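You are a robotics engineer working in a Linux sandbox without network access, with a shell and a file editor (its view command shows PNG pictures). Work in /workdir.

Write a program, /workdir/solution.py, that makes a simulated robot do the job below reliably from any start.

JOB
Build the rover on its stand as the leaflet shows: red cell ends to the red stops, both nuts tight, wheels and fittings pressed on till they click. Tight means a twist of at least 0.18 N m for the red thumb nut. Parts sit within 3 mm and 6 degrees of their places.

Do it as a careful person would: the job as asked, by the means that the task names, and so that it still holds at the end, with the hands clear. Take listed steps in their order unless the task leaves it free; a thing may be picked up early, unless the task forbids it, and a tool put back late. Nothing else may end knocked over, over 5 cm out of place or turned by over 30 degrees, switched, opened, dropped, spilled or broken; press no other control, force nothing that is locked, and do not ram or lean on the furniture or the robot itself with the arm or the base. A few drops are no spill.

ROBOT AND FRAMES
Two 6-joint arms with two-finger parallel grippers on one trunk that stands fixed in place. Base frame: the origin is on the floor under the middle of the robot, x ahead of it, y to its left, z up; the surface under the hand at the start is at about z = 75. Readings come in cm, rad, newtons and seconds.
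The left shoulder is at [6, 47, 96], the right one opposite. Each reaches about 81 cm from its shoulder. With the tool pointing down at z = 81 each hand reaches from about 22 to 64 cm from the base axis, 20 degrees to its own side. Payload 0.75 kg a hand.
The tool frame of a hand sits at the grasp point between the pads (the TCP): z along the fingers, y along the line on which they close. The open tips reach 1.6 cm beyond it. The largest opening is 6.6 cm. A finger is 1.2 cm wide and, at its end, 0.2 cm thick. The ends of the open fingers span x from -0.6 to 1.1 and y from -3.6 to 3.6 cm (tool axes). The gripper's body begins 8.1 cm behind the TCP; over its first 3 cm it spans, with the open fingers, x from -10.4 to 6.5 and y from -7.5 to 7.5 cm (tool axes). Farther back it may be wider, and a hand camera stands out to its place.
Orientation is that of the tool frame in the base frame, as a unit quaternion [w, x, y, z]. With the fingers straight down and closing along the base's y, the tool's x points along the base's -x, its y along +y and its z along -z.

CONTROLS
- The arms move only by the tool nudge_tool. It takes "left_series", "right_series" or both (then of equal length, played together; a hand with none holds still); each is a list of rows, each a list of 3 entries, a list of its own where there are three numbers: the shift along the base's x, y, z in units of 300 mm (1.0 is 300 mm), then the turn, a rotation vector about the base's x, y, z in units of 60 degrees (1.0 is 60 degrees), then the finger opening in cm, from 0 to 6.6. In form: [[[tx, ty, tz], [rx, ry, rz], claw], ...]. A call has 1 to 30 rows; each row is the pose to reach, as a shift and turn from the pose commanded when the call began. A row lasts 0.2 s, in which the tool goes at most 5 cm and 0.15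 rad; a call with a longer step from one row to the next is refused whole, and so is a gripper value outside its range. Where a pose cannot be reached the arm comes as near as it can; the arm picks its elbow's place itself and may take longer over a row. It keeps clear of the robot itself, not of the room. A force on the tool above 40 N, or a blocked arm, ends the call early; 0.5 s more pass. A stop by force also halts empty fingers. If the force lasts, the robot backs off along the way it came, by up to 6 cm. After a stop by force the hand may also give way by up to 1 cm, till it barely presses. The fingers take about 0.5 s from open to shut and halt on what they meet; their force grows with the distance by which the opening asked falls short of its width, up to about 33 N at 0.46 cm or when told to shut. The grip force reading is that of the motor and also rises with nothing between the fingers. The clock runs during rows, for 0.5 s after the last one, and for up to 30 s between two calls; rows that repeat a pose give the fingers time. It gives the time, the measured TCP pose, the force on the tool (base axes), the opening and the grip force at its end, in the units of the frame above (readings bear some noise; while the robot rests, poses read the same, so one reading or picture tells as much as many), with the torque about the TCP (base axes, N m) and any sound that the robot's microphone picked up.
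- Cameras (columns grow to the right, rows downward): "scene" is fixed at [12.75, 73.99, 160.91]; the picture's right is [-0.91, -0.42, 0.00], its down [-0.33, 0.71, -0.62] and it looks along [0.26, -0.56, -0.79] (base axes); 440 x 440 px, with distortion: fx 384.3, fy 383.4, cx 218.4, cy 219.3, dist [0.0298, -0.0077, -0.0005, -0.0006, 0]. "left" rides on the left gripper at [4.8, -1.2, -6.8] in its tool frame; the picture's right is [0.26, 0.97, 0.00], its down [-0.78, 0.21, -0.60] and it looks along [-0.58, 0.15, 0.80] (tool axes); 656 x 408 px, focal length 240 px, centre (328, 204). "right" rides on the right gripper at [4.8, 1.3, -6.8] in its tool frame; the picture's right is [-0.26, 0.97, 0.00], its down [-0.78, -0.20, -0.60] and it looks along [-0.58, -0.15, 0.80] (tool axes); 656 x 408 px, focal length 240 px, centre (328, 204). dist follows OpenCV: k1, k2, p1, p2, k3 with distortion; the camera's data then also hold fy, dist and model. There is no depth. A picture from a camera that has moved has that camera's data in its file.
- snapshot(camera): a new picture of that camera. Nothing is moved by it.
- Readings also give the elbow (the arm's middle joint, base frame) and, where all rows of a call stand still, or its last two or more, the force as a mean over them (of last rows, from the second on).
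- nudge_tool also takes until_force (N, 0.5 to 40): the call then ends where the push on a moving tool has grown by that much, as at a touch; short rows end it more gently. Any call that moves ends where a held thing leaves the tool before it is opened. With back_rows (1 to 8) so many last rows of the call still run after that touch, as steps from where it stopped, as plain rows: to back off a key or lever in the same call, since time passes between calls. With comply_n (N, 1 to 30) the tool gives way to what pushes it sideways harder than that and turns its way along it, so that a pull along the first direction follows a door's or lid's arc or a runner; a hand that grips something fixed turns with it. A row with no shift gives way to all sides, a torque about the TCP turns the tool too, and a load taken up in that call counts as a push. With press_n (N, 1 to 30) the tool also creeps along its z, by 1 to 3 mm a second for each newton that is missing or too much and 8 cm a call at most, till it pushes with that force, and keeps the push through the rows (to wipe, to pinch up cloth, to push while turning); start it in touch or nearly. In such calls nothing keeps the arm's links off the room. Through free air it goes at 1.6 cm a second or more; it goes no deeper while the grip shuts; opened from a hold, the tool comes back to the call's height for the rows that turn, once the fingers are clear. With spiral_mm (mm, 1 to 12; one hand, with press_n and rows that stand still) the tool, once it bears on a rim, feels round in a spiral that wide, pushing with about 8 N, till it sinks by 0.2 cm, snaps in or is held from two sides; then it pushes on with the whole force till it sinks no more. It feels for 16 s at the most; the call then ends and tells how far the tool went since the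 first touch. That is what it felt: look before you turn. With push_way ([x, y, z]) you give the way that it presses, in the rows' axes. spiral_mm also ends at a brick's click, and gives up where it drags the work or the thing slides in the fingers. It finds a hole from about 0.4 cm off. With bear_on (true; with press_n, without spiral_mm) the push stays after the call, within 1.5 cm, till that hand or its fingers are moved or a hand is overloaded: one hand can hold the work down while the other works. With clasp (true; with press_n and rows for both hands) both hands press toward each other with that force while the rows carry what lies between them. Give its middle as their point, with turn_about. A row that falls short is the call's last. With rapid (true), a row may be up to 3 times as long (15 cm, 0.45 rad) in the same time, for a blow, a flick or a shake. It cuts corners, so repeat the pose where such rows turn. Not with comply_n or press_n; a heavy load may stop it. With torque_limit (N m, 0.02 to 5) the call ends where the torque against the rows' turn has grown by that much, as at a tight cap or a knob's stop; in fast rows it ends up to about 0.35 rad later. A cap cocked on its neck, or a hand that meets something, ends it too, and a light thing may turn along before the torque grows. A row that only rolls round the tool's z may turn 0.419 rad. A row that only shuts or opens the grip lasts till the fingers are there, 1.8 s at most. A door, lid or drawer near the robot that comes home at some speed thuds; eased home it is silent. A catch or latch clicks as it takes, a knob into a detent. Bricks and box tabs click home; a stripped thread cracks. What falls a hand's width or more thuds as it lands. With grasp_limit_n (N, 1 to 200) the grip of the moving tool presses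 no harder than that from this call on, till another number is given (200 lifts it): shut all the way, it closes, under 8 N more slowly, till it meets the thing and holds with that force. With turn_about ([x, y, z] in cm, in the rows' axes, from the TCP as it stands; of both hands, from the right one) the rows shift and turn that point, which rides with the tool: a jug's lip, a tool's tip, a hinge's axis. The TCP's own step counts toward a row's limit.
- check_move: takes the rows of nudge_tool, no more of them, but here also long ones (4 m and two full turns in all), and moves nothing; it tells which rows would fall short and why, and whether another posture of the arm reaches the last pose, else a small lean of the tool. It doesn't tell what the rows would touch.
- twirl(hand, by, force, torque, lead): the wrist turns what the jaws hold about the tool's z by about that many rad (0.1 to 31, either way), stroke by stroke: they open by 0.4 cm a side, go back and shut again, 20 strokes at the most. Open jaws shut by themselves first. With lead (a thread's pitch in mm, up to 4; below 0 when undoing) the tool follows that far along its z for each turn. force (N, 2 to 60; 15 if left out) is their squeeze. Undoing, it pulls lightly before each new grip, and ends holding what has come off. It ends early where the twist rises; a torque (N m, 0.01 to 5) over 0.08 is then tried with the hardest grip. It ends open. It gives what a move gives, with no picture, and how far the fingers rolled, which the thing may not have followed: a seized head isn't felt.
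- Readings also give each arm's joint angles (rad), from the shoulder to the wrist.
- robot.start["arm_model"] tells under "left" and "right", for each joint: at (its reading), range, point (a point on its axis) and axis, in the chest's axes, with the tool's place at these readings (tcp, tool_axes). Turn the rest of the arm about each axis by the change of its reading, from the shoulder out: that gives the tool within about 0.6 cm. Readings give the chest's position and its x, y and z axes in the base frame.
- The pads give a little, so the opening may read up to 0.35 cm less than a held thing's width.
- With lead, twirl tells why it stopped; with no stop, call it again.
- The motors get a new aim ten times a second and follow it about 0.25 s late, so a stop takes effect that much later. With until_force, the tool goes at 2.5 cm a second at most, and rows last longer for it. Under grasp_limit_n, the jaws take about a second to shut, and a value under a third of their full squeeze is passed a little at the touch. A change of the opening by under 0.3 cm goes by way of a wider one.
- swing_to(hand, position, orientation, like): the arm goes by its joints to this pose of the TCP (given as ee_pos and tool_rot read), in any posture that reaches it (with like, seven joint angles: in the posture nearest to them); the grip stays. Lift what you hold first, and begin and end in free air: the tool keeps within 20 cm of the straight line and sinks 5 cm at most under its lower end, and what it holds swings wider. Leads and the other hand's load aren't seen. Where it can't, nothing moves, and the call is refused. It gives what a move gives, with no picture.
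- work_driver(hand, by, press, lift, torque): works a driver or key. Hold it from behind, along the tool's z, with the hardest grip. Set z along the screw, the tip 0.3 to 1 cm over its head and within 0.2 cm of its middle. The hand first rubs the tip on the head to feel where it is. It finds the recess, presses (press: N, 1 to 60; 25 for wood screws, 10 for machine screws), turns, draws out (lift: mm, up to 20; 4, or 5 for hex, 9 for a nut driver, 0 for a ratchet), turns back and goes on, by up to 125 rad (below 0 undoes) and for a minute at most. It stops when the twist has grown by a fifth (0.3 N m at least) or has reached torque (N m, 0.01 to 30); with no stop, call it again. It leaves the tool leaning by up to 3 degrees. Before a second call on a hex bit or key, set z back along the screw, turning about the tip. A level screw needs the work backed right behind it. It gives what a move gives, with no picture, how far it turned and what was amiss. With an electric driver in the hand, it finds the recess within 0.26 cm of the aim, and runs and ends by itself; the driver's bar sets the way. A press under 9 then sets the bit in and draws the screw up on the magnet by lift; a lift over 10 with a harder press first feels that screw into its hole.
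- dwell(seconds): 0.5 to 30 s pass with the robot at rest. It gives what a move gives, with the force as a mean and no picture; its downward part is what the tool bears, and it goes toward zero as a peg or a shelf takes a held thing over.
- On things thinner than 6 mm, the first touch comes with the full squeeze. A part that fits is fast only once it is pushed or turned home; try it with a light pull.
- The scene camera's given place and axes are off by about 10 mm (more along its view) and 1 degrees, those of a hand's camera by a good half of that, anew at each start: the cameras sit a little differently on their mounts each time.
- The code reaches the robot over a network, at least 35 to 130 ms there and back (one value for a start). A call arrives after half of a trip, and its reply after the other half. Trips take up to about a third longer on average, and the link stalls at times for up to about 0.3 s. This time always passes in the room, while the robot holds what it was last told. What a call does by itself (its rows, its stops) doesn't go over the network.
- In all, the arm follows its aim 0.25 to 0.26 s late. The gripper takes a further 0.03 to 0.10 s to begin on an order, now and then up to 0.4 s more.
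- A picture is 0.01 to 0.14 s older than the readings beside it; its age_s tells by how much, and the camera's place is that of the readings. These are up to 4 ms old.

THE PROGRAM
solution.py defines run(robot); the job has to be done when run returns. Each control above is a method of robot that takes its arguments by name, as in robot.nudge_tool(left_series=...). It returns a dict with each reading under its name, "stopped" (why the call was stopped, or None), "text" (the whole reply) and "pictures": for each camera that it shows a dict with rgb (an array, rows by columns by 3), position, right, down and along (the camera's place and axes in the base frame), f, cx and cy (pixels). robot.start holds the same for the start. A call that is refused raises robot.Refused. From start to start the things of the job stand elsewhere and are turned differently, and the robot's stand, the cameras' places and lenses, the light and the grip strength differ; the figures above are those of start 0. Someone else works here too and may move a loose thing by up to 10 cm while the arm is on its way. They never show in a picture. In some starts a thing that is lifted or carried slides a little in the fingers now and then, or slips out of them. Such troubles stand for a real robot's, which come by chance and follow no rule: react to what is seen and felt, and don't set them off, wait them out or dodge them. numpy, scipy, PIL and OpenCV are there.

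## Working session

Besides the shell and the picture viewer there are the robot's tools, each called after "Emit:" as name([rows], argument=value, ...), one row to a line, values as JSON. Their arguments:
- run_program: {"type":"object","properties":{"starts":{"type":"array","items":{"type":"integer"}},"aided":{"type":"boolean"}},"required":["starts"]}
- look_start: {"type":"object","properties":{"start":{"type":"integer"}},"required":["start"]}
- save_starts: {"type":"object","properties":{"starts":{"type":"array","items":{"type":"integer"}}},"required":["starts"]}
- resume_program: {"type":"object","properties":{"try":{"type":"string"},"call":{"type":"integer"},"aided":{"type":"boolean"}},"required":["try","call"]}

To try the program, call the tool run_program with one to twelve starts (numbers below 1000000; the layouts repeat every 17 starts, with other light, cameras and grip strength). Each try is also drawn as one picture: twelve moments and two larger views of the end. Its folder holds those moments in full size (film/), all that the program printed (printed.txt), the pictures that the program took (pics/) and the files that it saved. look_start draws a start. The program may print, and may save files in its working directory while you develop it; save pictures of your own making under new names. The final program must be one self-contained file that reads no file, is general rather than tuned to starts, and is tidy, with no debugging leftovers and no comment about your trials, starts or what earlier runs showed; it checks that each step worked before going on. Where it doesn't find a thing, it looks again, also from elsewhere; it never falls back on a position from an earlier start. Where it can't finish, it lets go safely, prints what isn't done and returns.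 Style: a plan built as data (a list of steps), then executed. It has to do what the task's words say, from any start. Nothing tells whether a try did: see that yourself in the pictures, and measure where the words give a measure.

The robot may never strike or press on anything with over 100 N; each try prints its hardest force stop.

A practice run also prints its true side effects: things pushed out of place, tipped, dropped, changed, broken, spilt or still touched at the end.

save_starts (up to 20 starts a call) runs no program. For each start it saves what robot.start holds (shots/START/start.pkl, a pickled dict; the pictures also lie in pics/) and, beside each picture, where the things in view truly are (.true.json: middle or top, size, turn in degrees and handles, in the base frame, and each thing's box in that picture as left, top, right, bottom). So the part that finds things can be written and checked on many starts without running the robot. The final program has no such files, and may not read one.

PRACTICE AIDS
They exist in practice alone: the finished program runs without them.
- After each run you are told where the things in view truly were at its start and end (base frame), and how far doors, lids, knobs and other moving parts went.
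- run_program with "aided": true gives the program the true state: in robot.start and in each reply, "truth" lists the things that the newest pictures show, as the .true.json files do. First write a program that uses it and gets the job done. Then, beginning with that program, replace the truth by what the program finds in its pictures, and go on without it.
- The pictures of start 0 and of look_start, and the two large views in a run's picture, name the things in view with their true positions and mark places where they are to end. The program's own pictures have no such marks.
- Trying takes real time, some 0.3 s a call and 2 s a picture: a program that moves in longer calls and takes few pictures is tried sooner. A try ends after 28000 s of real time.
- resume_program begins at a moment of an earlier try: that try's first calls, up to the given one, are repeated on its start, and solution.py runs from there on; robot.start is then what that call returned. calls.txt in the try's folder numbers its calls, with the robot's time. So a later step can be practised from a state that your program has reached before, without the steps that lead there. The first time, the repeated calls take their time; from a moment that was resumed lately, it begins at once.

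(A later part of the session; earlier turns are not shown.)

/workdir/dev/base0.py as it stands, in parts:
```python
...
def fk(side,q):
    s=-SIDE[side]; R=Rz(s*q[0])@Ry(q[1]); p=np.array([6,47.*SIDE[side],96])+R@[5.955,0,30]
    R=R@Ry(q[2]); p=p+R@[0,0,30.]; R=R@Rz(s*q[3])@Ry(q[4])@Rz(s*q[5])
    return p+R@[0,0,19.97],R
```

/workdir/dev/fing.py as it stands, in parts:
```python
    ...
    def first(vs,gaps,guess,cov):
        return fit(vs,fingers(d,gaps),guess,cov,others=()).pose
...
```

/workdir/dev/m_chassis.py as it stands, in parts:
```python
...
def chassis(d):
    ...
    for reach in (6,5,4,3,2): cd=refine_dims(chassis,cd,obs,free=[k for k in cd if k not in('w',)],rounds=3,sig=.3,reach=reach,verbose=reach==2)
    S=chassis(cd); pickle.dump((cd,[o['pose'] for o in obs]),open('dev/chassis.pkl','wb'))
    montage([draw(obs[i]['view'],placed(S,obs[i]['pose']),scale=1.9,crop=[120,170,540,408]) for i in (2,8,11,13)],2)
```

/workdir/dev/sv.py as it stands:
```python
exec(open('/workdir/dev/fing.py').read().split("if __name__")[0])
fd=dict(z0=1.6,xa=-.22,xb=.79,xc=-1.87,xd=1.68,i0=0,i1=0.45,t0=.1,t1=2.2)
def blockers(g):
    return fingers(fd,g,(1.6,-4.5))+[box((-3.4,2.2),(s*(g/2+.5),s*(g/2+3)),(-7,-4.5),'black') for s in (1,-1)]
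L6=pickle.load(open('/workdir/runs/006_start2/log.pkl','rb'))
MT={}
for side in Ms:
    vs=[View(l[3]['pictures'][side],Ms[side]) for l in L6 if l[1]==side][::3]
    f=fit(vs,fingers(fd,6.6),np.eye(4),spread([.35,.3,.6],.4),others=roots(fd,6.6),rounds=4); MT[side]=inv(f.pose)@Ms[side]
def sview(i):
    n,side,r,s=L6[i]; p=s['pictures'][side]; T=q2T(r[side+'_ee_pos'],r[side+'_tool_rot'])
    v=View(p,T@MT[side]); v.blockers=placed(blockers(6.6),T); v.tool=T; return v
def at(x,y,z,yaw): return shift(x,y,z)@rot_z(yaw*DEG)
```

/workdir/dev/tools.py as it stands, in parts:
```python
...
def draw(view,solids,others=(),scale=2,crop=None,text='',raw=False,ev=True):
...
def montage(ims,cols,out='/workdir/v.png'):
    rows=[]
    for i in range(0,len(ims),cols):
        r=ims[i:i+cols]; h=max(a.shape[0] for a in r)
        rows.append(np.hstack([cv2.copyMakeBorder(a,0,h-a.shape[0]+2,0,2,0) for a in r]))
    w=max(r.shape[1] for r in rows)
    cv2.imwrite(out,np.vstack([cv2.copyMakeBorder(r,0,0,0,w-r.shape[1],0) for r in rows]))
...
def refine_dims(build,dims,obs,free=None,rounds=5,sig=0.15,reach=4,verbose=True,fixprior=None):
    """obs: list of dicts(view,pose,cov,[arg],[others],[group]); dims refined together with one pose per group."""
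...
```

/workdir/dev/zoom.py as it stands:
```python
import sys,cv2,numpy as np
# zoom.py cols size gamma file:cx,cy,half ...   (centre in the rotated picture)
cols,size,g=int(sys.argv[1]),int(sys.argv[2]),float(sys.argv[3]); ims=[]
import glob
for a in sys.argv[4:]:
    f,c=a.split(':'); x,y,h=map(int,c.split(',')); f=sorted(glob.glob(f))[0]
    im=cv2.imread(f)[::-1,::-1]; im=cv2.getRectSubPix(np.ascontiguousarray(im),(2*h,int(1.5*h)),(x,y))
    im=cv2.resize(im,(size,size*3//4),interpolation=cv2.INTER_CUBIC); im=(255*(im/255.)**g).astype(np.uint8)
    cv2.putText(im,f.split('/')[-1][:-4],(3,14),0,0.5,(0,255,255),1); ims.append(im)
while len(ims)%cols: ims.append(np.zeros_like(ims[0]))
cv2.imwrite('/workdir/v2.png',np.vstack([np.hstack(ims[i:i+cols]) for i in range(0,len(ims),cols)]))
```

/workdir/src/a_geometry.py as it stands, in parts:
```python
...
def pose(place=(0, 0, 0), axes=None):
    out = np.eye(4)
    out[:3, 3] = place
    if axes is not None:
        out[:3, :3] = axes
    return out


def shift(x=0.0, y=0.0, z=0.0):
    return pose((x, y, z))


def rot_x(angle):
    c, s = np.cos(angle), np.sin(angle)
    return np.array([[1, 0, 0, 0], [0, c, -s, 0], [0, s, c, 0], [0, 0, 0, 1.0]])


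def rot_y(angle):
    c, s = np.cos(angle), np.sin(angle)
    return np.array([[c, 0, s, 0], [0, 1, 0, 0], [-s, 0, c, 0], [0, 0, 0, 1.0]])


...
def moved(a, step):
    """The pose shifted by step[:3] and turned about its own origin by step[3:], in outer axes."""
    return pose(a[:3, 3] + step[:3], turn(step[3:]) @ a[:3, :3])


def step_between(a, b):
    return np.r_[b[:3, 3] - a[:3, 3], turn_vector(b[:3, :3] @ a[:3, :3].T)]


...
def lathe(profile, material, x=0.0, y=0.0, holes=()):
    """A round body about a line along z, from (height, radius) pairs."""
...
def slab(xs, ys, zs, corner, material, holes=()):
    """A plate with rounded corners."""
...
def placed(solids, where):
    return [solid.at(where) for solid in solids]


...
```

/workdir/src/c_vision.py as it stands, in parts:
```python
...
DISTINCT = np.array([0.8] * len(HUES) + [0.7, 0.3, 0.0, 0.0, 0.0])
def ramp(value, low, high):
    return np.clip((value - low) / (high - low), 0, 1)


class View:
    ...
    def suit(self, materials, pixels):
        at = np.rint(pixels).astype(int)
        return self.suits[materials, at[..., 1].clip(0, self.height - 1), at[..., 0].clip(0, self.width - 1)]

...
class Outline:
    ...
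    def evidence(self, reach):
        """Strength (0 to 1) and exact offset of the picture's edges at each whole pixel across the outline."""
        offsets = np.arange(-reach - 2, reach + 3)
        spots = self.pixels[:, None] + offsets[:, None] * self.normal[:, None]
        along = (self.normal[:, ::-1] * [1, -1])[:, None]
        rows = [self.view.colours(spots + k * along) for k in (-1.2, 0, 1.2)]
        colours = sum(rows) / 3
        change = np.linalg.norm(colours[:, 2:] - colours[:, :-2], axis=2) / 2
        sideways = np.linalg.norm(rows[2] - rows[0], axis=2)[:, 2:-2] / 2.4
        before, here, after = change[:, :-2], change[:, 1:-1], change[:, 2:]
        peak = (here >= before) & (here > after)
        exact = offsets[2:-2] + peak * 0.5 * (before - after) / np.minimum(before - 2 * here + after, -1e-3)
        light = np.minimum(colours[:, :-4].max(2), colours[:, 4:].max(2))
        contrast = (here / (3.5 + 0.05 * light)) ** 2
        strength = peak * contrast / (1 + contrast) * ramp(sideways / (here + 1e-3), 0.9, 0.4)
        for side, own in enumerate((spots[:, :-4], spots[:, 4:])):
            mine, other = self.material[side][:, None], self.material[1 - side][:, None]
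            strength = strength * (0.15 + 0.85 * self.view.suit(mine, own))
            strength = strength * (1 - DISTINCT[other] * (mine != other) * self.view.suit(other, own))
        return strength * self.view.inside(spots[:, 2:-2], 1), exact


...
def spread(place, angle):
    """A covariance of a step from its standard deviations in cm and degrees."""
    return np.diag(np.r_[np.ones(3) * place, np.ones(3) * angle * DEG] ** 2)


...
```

View /workdir/v2.png

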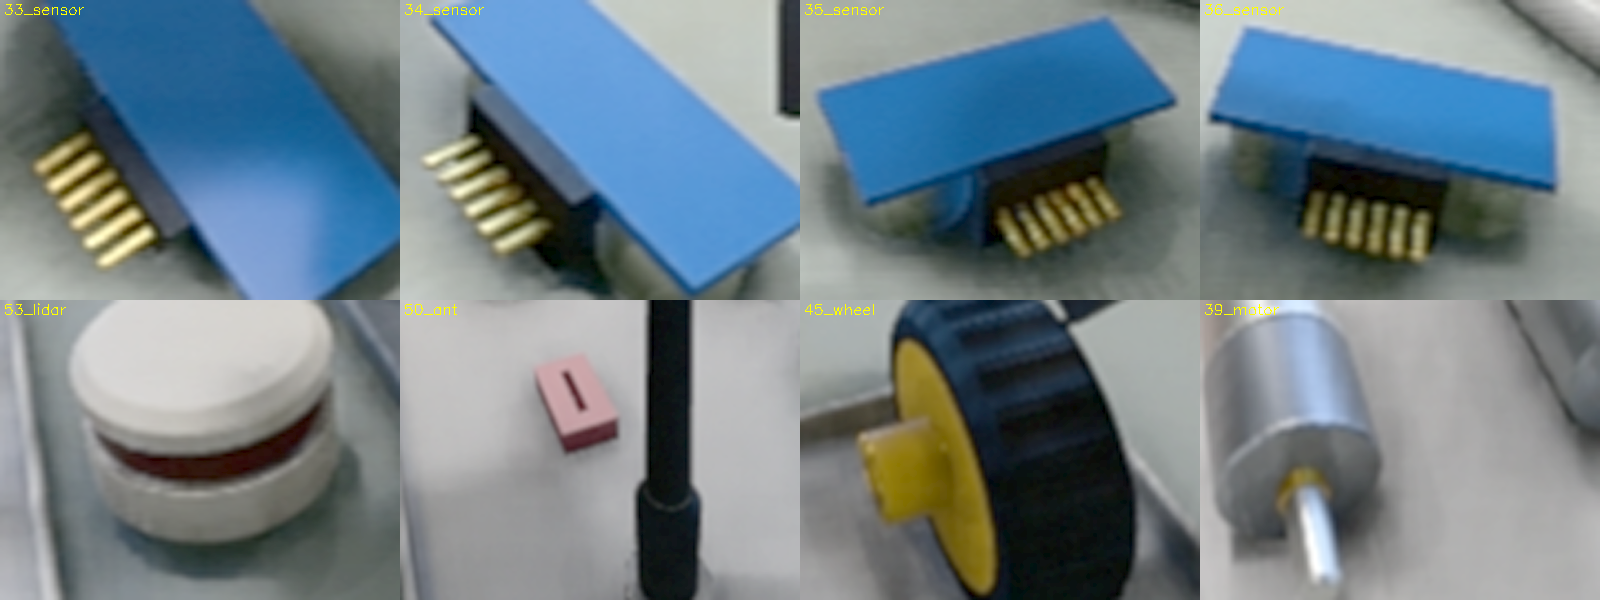

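View /workdir/leaf2.png

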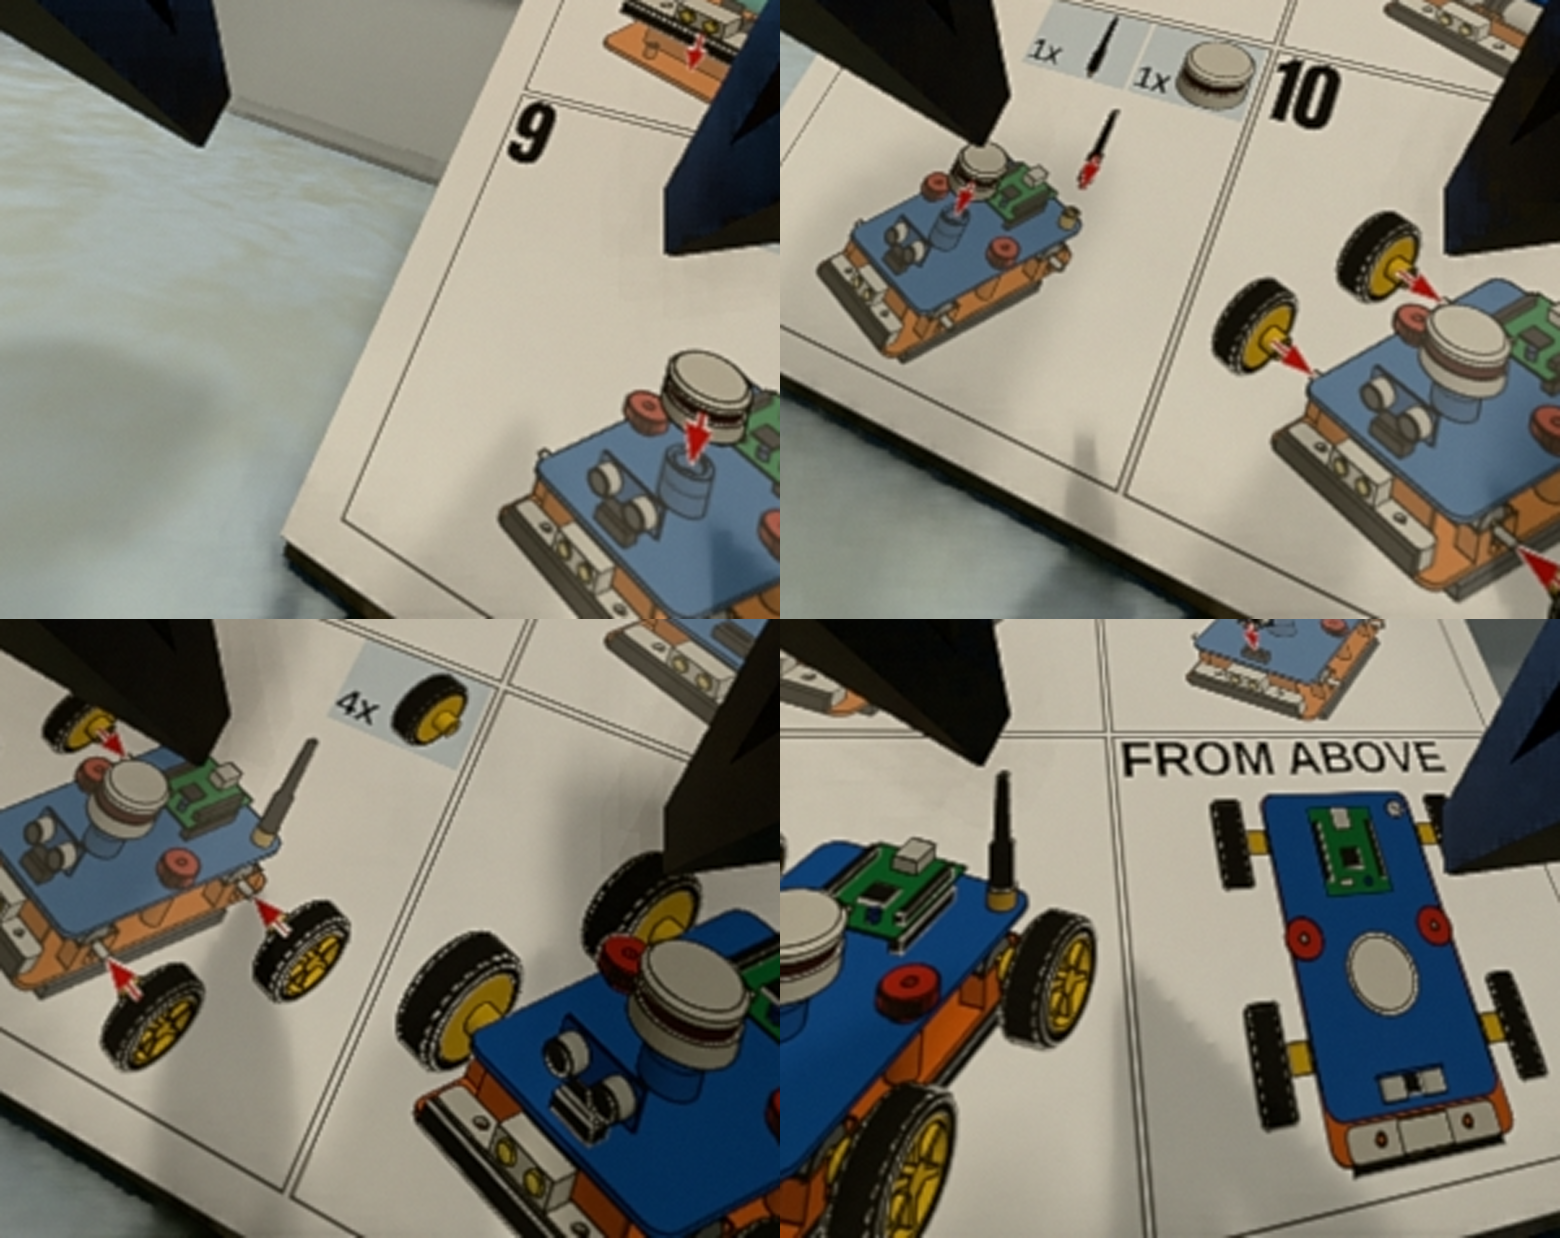

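```bash
cd /workdir && cat > dev/m_parts.py <<'E'
exec(open('/workdir/dev/m_chassis.py').read().split("if __name__")[0])
G=lambda d:type('D',(),d)
def stand(d):
    g=G(d); return [slab((-7.5,7.5),(-5,5),(-g.h,-g.wz),.15,'slate'),slab((-g.wx,g.wx),(-g.wy,g.wy),(-g.wz,0),.1,'wood')]+[lathe([(0,g.r),(g.z1,g.r),(3.6-g.h,g.r1)],'metal',0,s*g.y) for s in (1,-1)]
def deck(d):
    g=G(d); z=g.t
    S=[slab((-9.5,9.5),(-5.6,5.6),(0,z),g.cr,'blue',[rod((0,z),g.hr,'open',0,s*g.hy) for s in (1,-1)]),
     rod((z,g.mz),g.mr,'blue',g.mx,0,[rod((g.mz-1.2,g.mz),g.mi,'open',g.mx,0)]),
     box((g.s0,g.s1),(-g.sy,g.sy),(z,g.sz),'slate'),
     rod((z,g.az),g.ar,'yellow',g.ax,g.ay,[rod((z,g.az),g.ai,'open',g.ax,g.ay)])]
    return S+[box((g.h0,g.h1),(s*g.hi,s*g.ho),(z,g.hz),'black') for s in (1,-1)]
def bumper(d):
    g=G(d)
    return [slab((-g.b,g.f),(-4.8,4.8),(0,g.t),g.cr,'white',[rod((0,g.t),g.hr,'open',0,s*2.8) for s in (1,-1)]),
     box((-g.kb,g.kf),(-g.ky,g.ky),(g.t,2.7),'white'),box((g.f,g.sf),(-g.sy,g.sy),(g.s0,g.s1),'black')]+[
     rod((g.kf,g.lx),g.lr,'yellow').at(shift(0,s*g.ly,g.lz)@rot_y(PI/2)) for s in (1,-1)]
def nut(d):
    g=G(d); return [rod((g.z,1.6),g.r,'red',holes=[rod((g.z,1.6),g.hr,'open')]),rod((0,g.z),g.fr,'red')]
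def board(d):
    g=G(d); z=g.z
    return [box((-g.l,g.l),(-2.4,2.4),(z-.16,z),'green'),box((g.u0,g.u1),(-g.uy,g.uy),(z,2.2),'metal'),box((g.c0,g.c1),(-g.cy,g.cy),(z,g.cz),'black'),
      rod((z,g.kz),g.kr,'slate',g.kx,g.ky),box((g.q0,g.q1),(g.qa,g.qb),(z,g.qz),'metal')]+[box((g.h0,g.h1),(s*g.hi,s*g.ho),(z,g.hz),'black') for s in (1,-1)]+[
      box((g.h0,g.h1),(s*g.pi,s*g.po),(g.pz,z-.16),'black') for s in (1,-1)]
def sensor(d):
    g=G(d)
    return [box((g.px,g.px+.16),(-g.py,g.py),(g.z0,g.z1),'blue'),box((g.b0,g.b1),(-g.by,g.by),(g.bz,g.z0),'black'),box((-.04,.04),(-g.iy,g.iy),(0,g.bz),'yellow')]+[
     rod((g.px+.16,g.ex),g.er,'metal').at(shift(0,s*g.ey,(g.z0+g.z1)/2)@rot_y(PI/2)) for s in (1,-1)]
def motor(d):
    g=G(d); return [rod((0,g.z0),g.r0,'black'),rod((g.z0,g.z1),g.r1,'metal'),rod((g.z1,g.z2),1.25,'metal'),rod((g.z2,g.z3),g.r3,'yellow'),rod((g.z3,g.l),g.r4,'metal')]
def cell(d):
    g=G(d); return [rod((0,g.z0),.9,'teal'),rod((g.z0,g.z1),g.r,'red'),rod((g.z1,6.5),g.r1,'metal')]
def wheel(d):
    g=G(d); return [rod((0,g.z0),g.r0,'yellow'),rod((g.z0,g.z5),g.r1,'yellow'),lathe([(g.z1,g.r2),(g.z2,g.r),(g.z3,g.r),(g.z4,g.r2)],'black')]
def antenna(d):
    g=G(d); return [rod((g.z0,g.z1),g.r0,'black'),lathe([(g.z1,g.r1),(g.z2-.2,g.r2),(g.z2,g.r2*.5)],'black')]
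def lidar(d):
    g=G(d); return [rod((g.z0,g.z1),g.r,'white'),rod((g.z1,g.z2),g.r1,'slate'),lathe([(g.z2,g.r2),(g.z3,g.r2),(g.z4,g.r3)],'white')]
LY=rot_x(PI/2)
P=dict(
 stand=(stand,dict(h=2.6,wz=2.,wx=5.5,wy=4.1,r=.38,z1=.7,r1=.22,y=2.2),[(i,at(47.5,20.4,77.6,0)) for i in (20,21,22)],['y']),
 deck=(deck,dict(t=.3,cr=1.,hr=.33,hy=4.7,mz=3.,mr=1.2,mx=2.4,mi=.85,s0=7.3,s1=8.5,sy=1.1,sz=1.,az=1.4,ar=.65,ax=-8.1,ay=4.4,ai=.35,h0=-7.6,h1=-3.2,hi=1.75,ho=2.25,hz=1.),[(i,at(50.6,38.2,76.2,112)) for i in (16,17,18,19)],['hy','t']),
 bumper=(bumper,dict(b=.85,f=.85,t=1.,cr=.4,hr=.33,kb=.75,kf=.75,ky=1.6,sf=1.3,sy=4.7,s0=.1,s1=.9,lx=.95,lr=.45,ly=.8,lz=1.9),[(i,at(32.5,54.3,75.4,165)) for i in (23,24,25,26)],[]),
 nut=(nut,dict(z=.4,r=1.28,hr=.3,fr=.8),[(i,at(28.1,31.6,75,0)) for i in (27,28)]+[(i,at(34.9,14.1,75,0)) for i in (29,30)],[]),
 board=(board,dict(z=1.1,l=2.95,u0=-3.05,u1=-1.5,uy=.6,c0=0,c1=1.3,cy=.65,cz=1.25,kz=1.8,kr=.3,kx=2.2,ky=.9,q0=2.,q1=2.3,qa=-1.,qb=-.25,qz=1.4,h0=-2.,h1=2.,hi=1.75,ho=2.25,hz=1.7,pi=1.87,po=2.13,pz=.7),[(i,at(35,7.2,75,180)) for i in (29,30,31,32)],[]),
 motor=(motor,dict(z0=.35,r0=1.2,z1=3.1,r1=1.22,z2=5.2,z3=5.45,r3=.35,l=6.8,r4=.22),[(i,shift(42.7,-9.9+3.4,76.65)@LY) for i in (37,38,39,40)]+[(i,shift(48.1,-9.9+3.4,76.65)@LY) for i in (37,38,39,40)],['l']),
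 cell=(cell,dict(z0=5.4,z1=6.4,r=.9,r1=.4),[(i,shift(x,-18.9+3.25,76.3)@LY) for i in (41,42,43,44) for x in (42.7,48.1)],[]),
 wheel=(wheel,dict(z0=1.1,r0=.7,z5=3.4,r1=2.1,z1=1.15,r2=2.6,z2=1.45,r=2.93,z3=3.05,z4=3.35),[(i,shift(55.1,y+1.7,78.35)@LY) for i in (45,46,47) for y in (-12.6,-19.3)],['z5']),
)
def run(name,show=True):
    build,d,obs0,fixed=P[name]; obs=[]; S=build(d)
    for i,T in obs0:
        v=sview(i); f=fit([v],S,T,spread(.45,1.5),rounds=4,tries=3000); obs.append(dict(view=v,pose=f.pose,pose0=T,cov=spread(.45,1.5)))
    for reach in (6,5,4,3,2): 
        if reach==2: print(name,end=' ')
        d=refine_dims(build,d,obs,free=[k for k in d if k not in fixed],rounds=3,sig=.25,reach=reach,verbose=reach==2)
    pickle.dump((d,[o['pose'] for o in obs]),open(f'dev/{name}.pkl','wb'))
    return [draw(o['view'],placed(build(d),o['pose']),scale=400) for o in obs[:4]]
if __name__=='__main__':
    ims=[]
    for n in sys.argv[1:]: r=run(n); ims+=r+[r[0][:1,:1]]*(4-len(r))
    montage(ims,4)
E
python dev/m_parts.py stand deck bumper board
```

```text
stand score 0.75 h=2.695(0.02) wz=1.749(0.02) wx=5.548 wy=4.221 r=0.369 z1=0.587(0.07) r1=0.231
deck score 0.61 cr=0.998(0.04) hr=0.337 mz=2.832 mr=1.279 mx=2.407 mi=0.845 s0=7.630 s1=8.273 sy=1.085 sz=1.148(0.04) az=1.468(0.03) ar=0.683 ax=-8.259(0.03) ay=4.511 ai=0.423(0.02) h0=-7.626 h1=-3.230 hi=1.736 ho=2.313 hz=1.083(0.02)
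bumper score 0.64 b=0.798 f=0.906 t=1.363 cr=0.413(0.03) hr=0.308 kb=0.627 kf=0.814 ky=1.581 sf=1.357 sy=4.737 s0=0.141(0.04) s1=1.336 lx=1.017 lr=0.422 ly=0.792 lz=2.132(0.03)
board score 0.39 z=1.275 l=2.988 u0=-2.995 u1=-1.594 uy=0.619 c0=-0.097 c1=1.279 cy=0.693 cz=1.385(0.03) kz=1.904(0.04) kr=0.304 kx=2.186 ky=0.817 q0=2.029 q1=2.280 qa=-1.136 qb=-0.423 qz=1.565(0.03) h0=-2.039 h1=2.025 hi=1.750 ho=2.217 hz=1.832 pi=1.870(0.25) po=2.130(0.25) pz=0.700(0.25)
```

View /workdir/v.png

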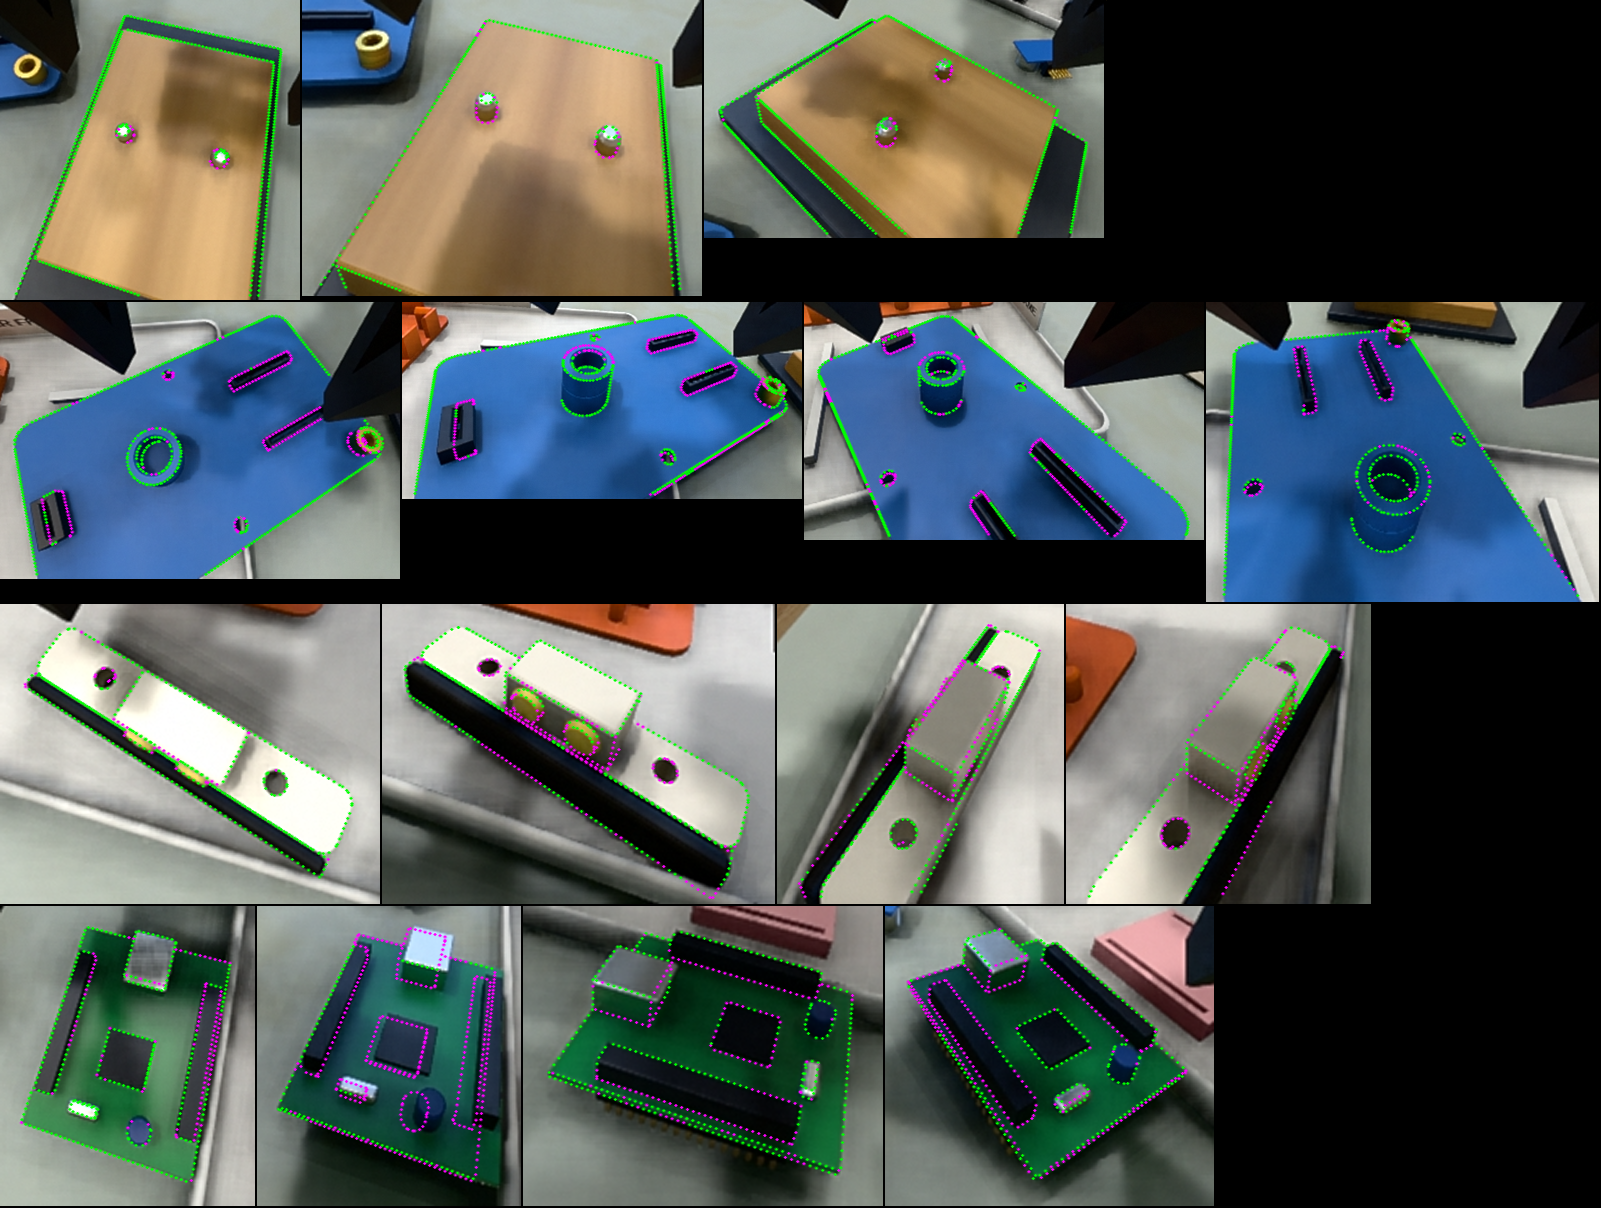

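```bash
cd /workdir && python - <<'E'
s=open('src/c_vision.py').read()
old=s[s.index("        for side, own in enumerate((spots[:, :-4], spots[:, 4:])):"):s.index("        return strength * self.view.inside")]
new='''        first, second = (self.view.suit(material[:, None], spots) for material in self.material)
        polarity = first[:, :-4] - first[:, 4:] + second[:, 4:] - second[:, :-4]
        needed = (DISTINCT[self.material].max(0) * (self.material[0] != self.material[1]))[:, None]
        strength *= (0.2 + 0.8 * first[:, :-4]) * (0.2 + 0.8 * second[:, 4:]) * (1 - needed * ramp(polarity, 0.35, 0))
'''
s=s.replace(old,new)
open('src/c_vision.py','w').write(s)
s=open('dev/m_parts.py').read()
s=s.replace("s0=7.3,s1=8.5,sy=1.1,sz=1.,","s0=7.6,s1=8.8,sy=1.1,sz=1.1,").replace("t=1.,cr=.4","t=1.35,cr=.4").replace("s0=.1,s1=.9,","s0=.3,s1=1.3,").replace("lz=1.9","lz=2.1").replace("h=2.6,wz=2.,","h=2.7,wz=1.8,").replace("dict(z=1.1,l=2.95","dict(z=1.25,l=3.").replace("cz=1.25","cz=1.38").replace("hz=1.7,pi","hz=1.8,pi").replace("ax=-8.1,ay=4.4","ax=-8.3,ay=4.5")
open('dev/m_parts.py','w').write(s)
E
python dev/m_chassis.py; python dev/m_parts.py stand deck bumper board; python dev/m_parts.py nut motor cell wheel
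```

```text
score 0.69 pt=0.097 rear=9.467 front=11.388 cr=0.961(0.02) hr=0.431 hy=2.197 wx0=9.221 wx1=9.494 wy=3.979 wz=2.596 postz=2.653 postr=0.696 posty=4.698 studz=3.597 studr=0.288 pegr=0.303 pegz=1.259(0.03) pegx=10.508 pegy=2.795 ax=6.199 ci=1.333 co=1.650 hb=0.188 hz=1.293 hf=1.001 fz=1.794 ly0=4.596 ly1=5.562 ly2=5.789 slot=0.414 lz=1.816 bx=1.999 bi=0.979 bo=1.229 by0=2.413 by1=3.349 by2=3.684 bw=1.229 bz=1.796 bfz=1.158
stand score 0.79 h=2.678(0.02) wz=1.756(0.02) wx=5.544 wy=4.216 r=0.376 z1=0.627(0.05) r1=0.220
deck score 0.77 cr=1.005(0.04) hr=0.342 mz=2.839 mr=1.277 mx=2.409 mi=0.849 s0=7.392 s1=8.812 sy=1.072 sz=1.212(0.02) az=1.454(0.03) ar=0.690 ax=-8.264(0.03) ay=4.504 ai=0.429(0.02) h0=-7.625 h1=-3.229 hi=1.732 ho=2.314 hz=1.083
bumper score 0.66 b=0.803 f=0.904 t=1.357 cr=0.410(0.03) hr=0.310 kb=0.627 kf=0.816 ky=1.580 sf=1.354 sy=4.740 s0=0.133(0.03) s1=1.333 lx=1.022 lr=0.420 ly=0.810 lz=2.157(0.03)
board score 0.51 z=1.272 l=2.989 u0=-2.997 u1=-1.597 uy=0.619 c0=-0.098 c1=1.280 cy=0.690 cz=1.383(0.03) kz=1.893(0.04) kr=0.303 kx=2.187 ky=0.820 q0=2.029 q1=2.281 qa=-1.127(0.02) qb=-0.427 qz=1.564(0.03) h0=-2.041 h1=2.018 hi=1.758 ho=2.213 hz=1.841 pi=1.870(0.25) po=2.130(0.25) pz=0.700(0.25)
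nut score 0.79 z=0.630(0.03) r=1.244(0.02) hr=0.316 fr=0.688(0.25)
motor score 0.60 z0=0.447 r0=1.167 z1=3.116(0.04) r1=1.220 z2=5.170 z3=5.430(0.03) r3=0.289 r4=0.174
cell score 0.67 z0=5.451 z1=6.389 r=0.892 r1=0.427
wheel score 0.71 z0=1.227 r0=0.776 r1=2.222 z1=1.221 r2=2.653(0.02) z2=1.481 r=2.956 z3=3.068(0.02) z4=3.394
```

View /workdir/v.png

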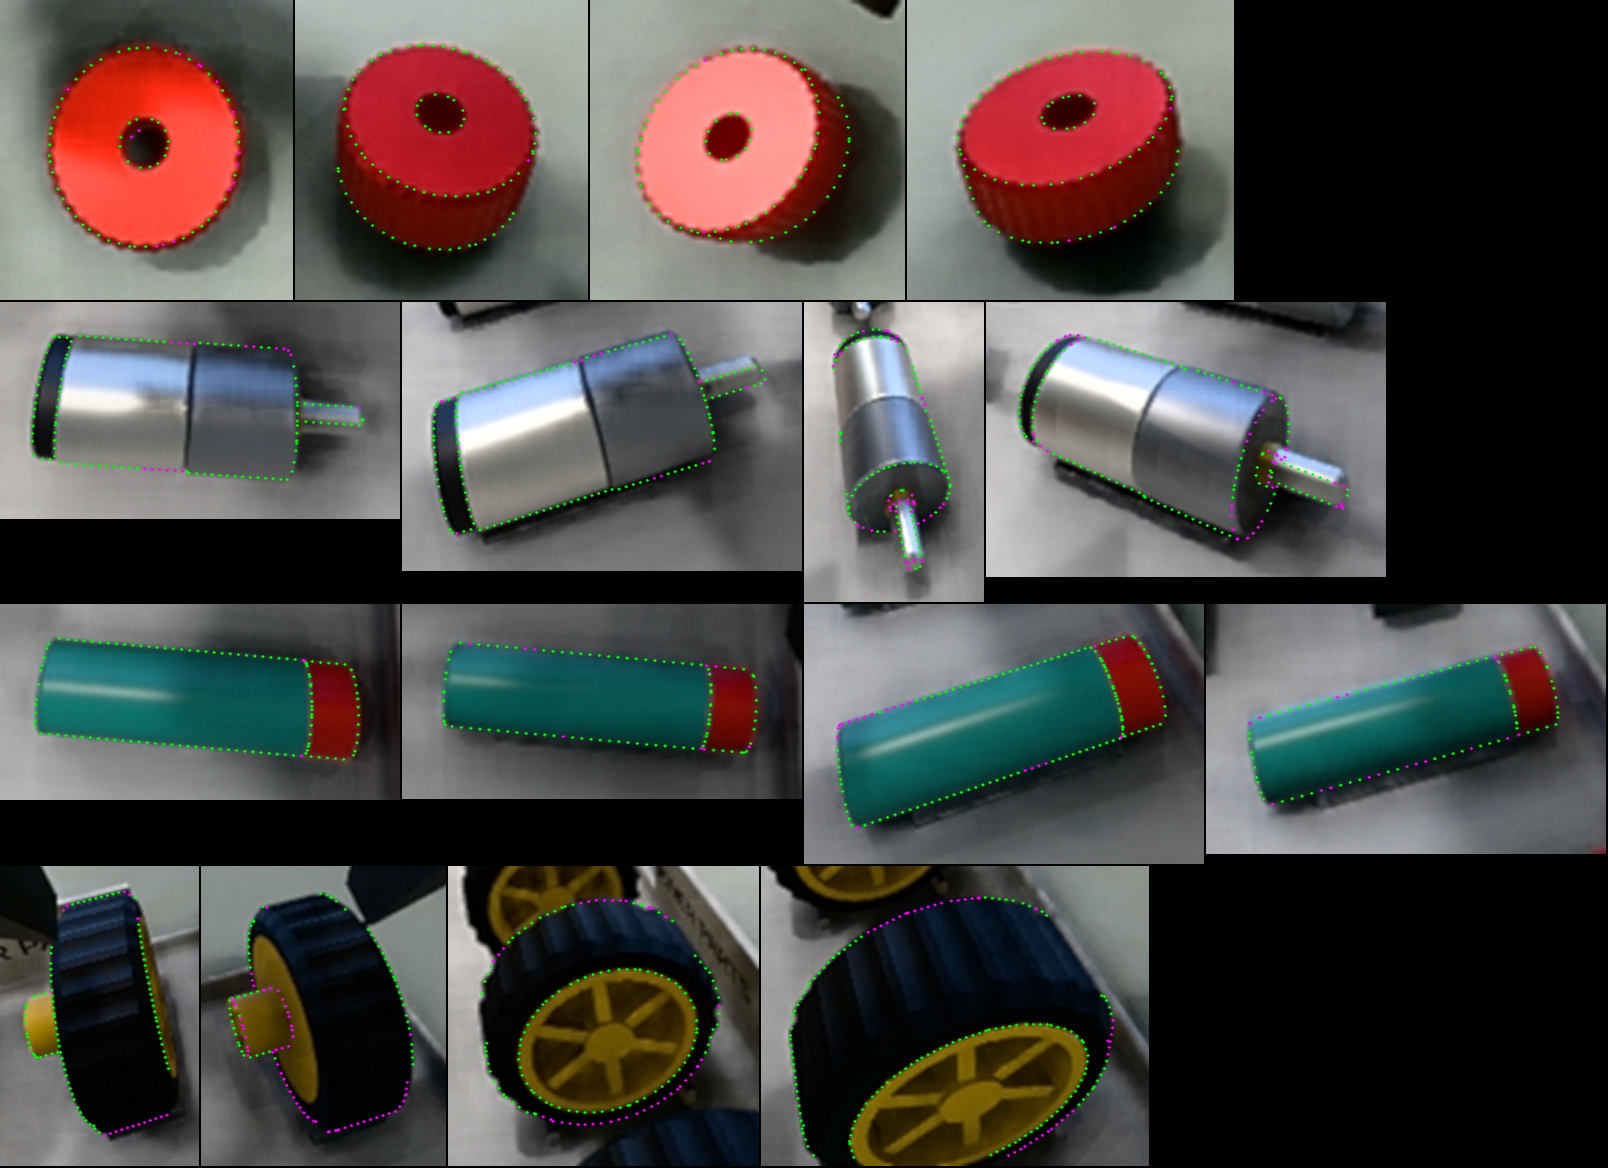

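```bash
cd /workdir && cat > dev/armerr.py <<'E'
exec(open('/workdir/dev/m_parts.py').read().split("if __name__")[0])
import importlib.util as u; sp=u.spec_from_file_location('b0','/workdir/dev/base0.py'); b0=u.module_from_spec(sp); sp.loader.exec_module(b0)
from scipy.optimize import least_squares
def FK(side,q): p,R=b0.fk(side,q); return pose(p,R)
data=[]
cd,_=pickle.load(open('dev/chassis.pkl','rb')); dz=.4-cd['pt']
for k in ('pt','wz','postz','studz','pegz','hz','fz','lz','bz','bfz'): cd[k]+=dz
truth=dict(chassis=at(48.35,56.3,75.4,180),stand=at(47.5,20,77.7,0),deck=at(50.6,37.6,76.2,112))
for name,S,idx in (('chassis',chassis(cd),range(16)),('deck',deck(pickle.load(open('dev/deck.pkl','rb'))[0]),range(16,20)),('stand',stand(pickle.load(open('dev/stand.pkl','rb'))[0]),range(20,23))):
    for i in idx:
        v=sview(i); f=fit([v],S,truth[name],spread(.6,2),rounds=4); r=L6[i][2]; q=np.delete(r['left_joint angles'],2)
        data.append((name,q,v.tool,inv(v.tool)@f.pose,f.score))
def torque(q):
    T=FK('left',q); out=np.zeros(6)
    for j in range(6):
        d=q.copy(); d[j]+=1e-4
        def h(q):
            T=FK('left',q); w=T[:3,3]-19.97*T[:3,2]; e=96+30*np.cos(q[1])-5.955*np.sin(q[1])
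            return 0.9*(e+96)/2+.4*e+0.8*(e+w[2])/2+0.9*(w[2]+6*T[2,2])
        out[j]=-(h(d)-h(q))/1e-4*0.0981
    return out
def res(x,mode,show=False):
    r=[]
    for name,q,T,rel,sc in data:
        dq=x[:6].copy()
        if mode>=1: dq+=x[6:12]*torque(q)
        Tt=FK('left',q+dq)@inv(FK('left',q))@T
        if mode>=2: Tt=Tt@moved(np.eye(4),x[12:18])
        k=list(truth).index(name); O=moved(truth[name],np.r_[x[18+3*k:20+3*k],0,0,0,x[20+3*k]])
        e=step_between(O,Tt@rel); r.append(e/[.05,.05,.05,.003,.003,.003])
        if show: print(name,e/[1,1,1,DEG,DEG,DEG])
    return np.r_[np.ravel(r),x[:6]/.03,x[6:12]/.01,x[12:15]/.1,x[15:18]/.01,x[18:]/np.tile([.04,.04,.006],3)]
for mode in (0,1,2):
    s=least_squares(res,np.zeros(27),args=(mode,)); r=res(s.x,mode)[:6*len(data)].reshape(-1,6)*[.05,.05,.05,.003/DEG,.003/DEG,.003/DEG]
    print(mode,'rms',np.sqrt((r**2).mean(0)),'off',s.x[:6]/DEG,'comp',s.x[6:12]/DEG,'tool',s.x[12:15],s.x[15:18]/DEG)
print(np.sqrt(((res(np.zeros(27),0)[:6*len(data)].reshape(-1,6)*[.05,.05,.05,.003/DEG,.003/DEG,.003/DEG])**2).mean(0)))
print(torque(data[0][1]))
E
python dev/armerr.py
```

```text
Traceback (most recent call last):
  File "/workdir/dev/armerr.py", line 1, in <module>
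    exec(open('/workdir/dev/m_parts.py').read().split("if __name__")[0])
    ~~~~^^^^^^^^^^^^^^^^^^^^^^^^^^^^^^^^^^^^^^^^^^^^^^^^^^^^^^^^^^^^^^^^
  File "<string>", line 1
    exec(open('/workdir/dev/m_chassis.py').read().split("
                                                        ^
SyntaxError: unterminated string literal (detected at line 1)
```

```bash
cd /workdir && sed -i 's/\.split("if __name__")\[0\]/.split("\\nif __name__")[0]/' dev/armerr.py && python dev/armerr.py
```

```text
0 rms [0.06 0.05 0.09 0.23 0.22 0.1 ] off [-0.91  0.52 -0.82  2.21  1.82 -1.15] comp [-0.  0. -0.  0. -0.  0.] tool [ 0. -0. -0.] [-0.  0. -0.]
1 rms [0.04 0.05 0.07 0.23 0.24 0.12] off [-0.91  1.01 -0.5   2.22  1.87 -1.14] comp [ 0.   -0.05 -0.14  0.24 -0.34  0.  ] tool [0. 0. 0.] [-0. -0.  0.]
2 rms [0.03 0.04 0.07 0.17 0.17 0.1 ] off [-0.88  1.42 -0.96  2.13  1.82 -1.31] comp [-0.   -0.07 -0.04 -0.48 -0.49  0.  ] tool [ 0.03  0.04 -0.15] [ 0.27 -0.05  0.14]
[0.32 0.42 0.25 2.05 1.44 0.61]
[-0.    8.    3.35  0.   -0.06 -0.  ]
```

```bash
cd /workdir
python - <<'E'
import pickle,numpy as np
np.set_printoptions(precision=4,suppress=True,linewidth=170)
S=[pickle.load(open(f'shots/{s}/start.pkl','rb')) for s in range(34)]
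print([k for k in S[0]])
c=np.array([s['chest position'] for s in S]); print(c.min(0),c.max(0)); print(S[3]['left_ee_pos'],S[3]['left_tool_rot'],S[3]['left_joint angles'],S[3]['left_contact_force'],S[3]['left_torque'])
print(set(round(s['pictures']['left']['f'],2) for s in S))
L=pickle.load(open('runs/007_start2/log.pkl','rb')); print(len(L)); print([type(x) for x in L[5]]); print(L[5][:-1] if isinstance(L[5][-1],dict) else L[5]); 
r=[x for x in L[5] if isinstance(x,dict)][0]; print(r['text'])
E
cat runs/007_start2/calls.txt | head -8 | cut -c1-200
```

```text
['stopped', 'text', 'time_s', 'left_ee_pos', 'left_tool_rot', 'left_contact_force', 'left_torque', 'left_finger_gap', 'left_grasp_force', 'left_joint angles', 'left_elbow', 'right_ee_pos', 'right_tool_rot', 'right_contact_force', 'right_torque', 'right_finger_gap', 'right_grasp_force', 'right_joint angles', 'right_elbow', 'chest position', 'chest axes', 'pictures', 'arm_model']
[-0.02 -0.02 95.97] [ 0.02  0.04 96.02]
[26.37, 12.09, 109.05] [-0.005, 0.002, 1.0, 0.008] [1.042, 0.178, 0.0, 1.241, 0.002, 1.744, 1.037] [-0.3, -0.4, -0.4] [0.02, 0.02, -0.01]
{240.2}
107
[<class 'str'>, <class 'numpy.ndarray'>, <class 'numpy.ndarray'>, <class 'dict'>]
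('stair', array([47.6422, 27.0422, 89.6956]), array([[-0.9978, -0.0067,  0.0665],
       [-0.0072,  1.    , -0.0069],
       [-0.0664, -0.0073, -0.9978]]))
time_s: 5.3
left_ee_pos: [47.34, 27.55, 88.96]
left_tool_rot: [0.025, -0.004, 1.0, 0.0]
left_contact_force: [-2.2, 1.6, 0.2]
left_torque: [0.0, -0.03, -0.05]
left_finger_gap: 6.61
left_grasp_force: 0.1
left_joint angles: [0.449, 0.408, 0.0, 1.581, -0.024, 1.105, 0.468]
left_elbow: [21.6, 39.44, 121.07]
right_ee_pos: [27.45, -8.93, 107.38]
right_tool_rot: [-0.005, -0.002, 1.0, -0.009]
right_contact_force: [1.2, 0.4, 1.5]
right_torque: [-0.04, 0.04, 0.0]
right_finger_gap: 6.61
right_grasp_force: 0.0
right_joint angles: [1.058, 0.297, 0.0, 1.127, 0.002, 1.738, 1.052]
right_elbow: [13.22, -34.43, 122.75]
left joints allow a turn about the tool's z of: [3.491, -2.443]
chest position: [0.02, 0.01, 96.01]
chest axes: [[1.0, 0.0, 0.0], [0.0, 1.0, 0.0], [0.0, 0.0, 1.0]]
1 1.3 s swing_to
2 2.1 s nudge_tool
3 2.9 s nudge_tool
4 3.7 s nudge_tool
5 4.5 s nudge_tool
6 5.3 s nudge_tool
7 6.3 s nudge_tool
8 7.1 s nudge_tool
```

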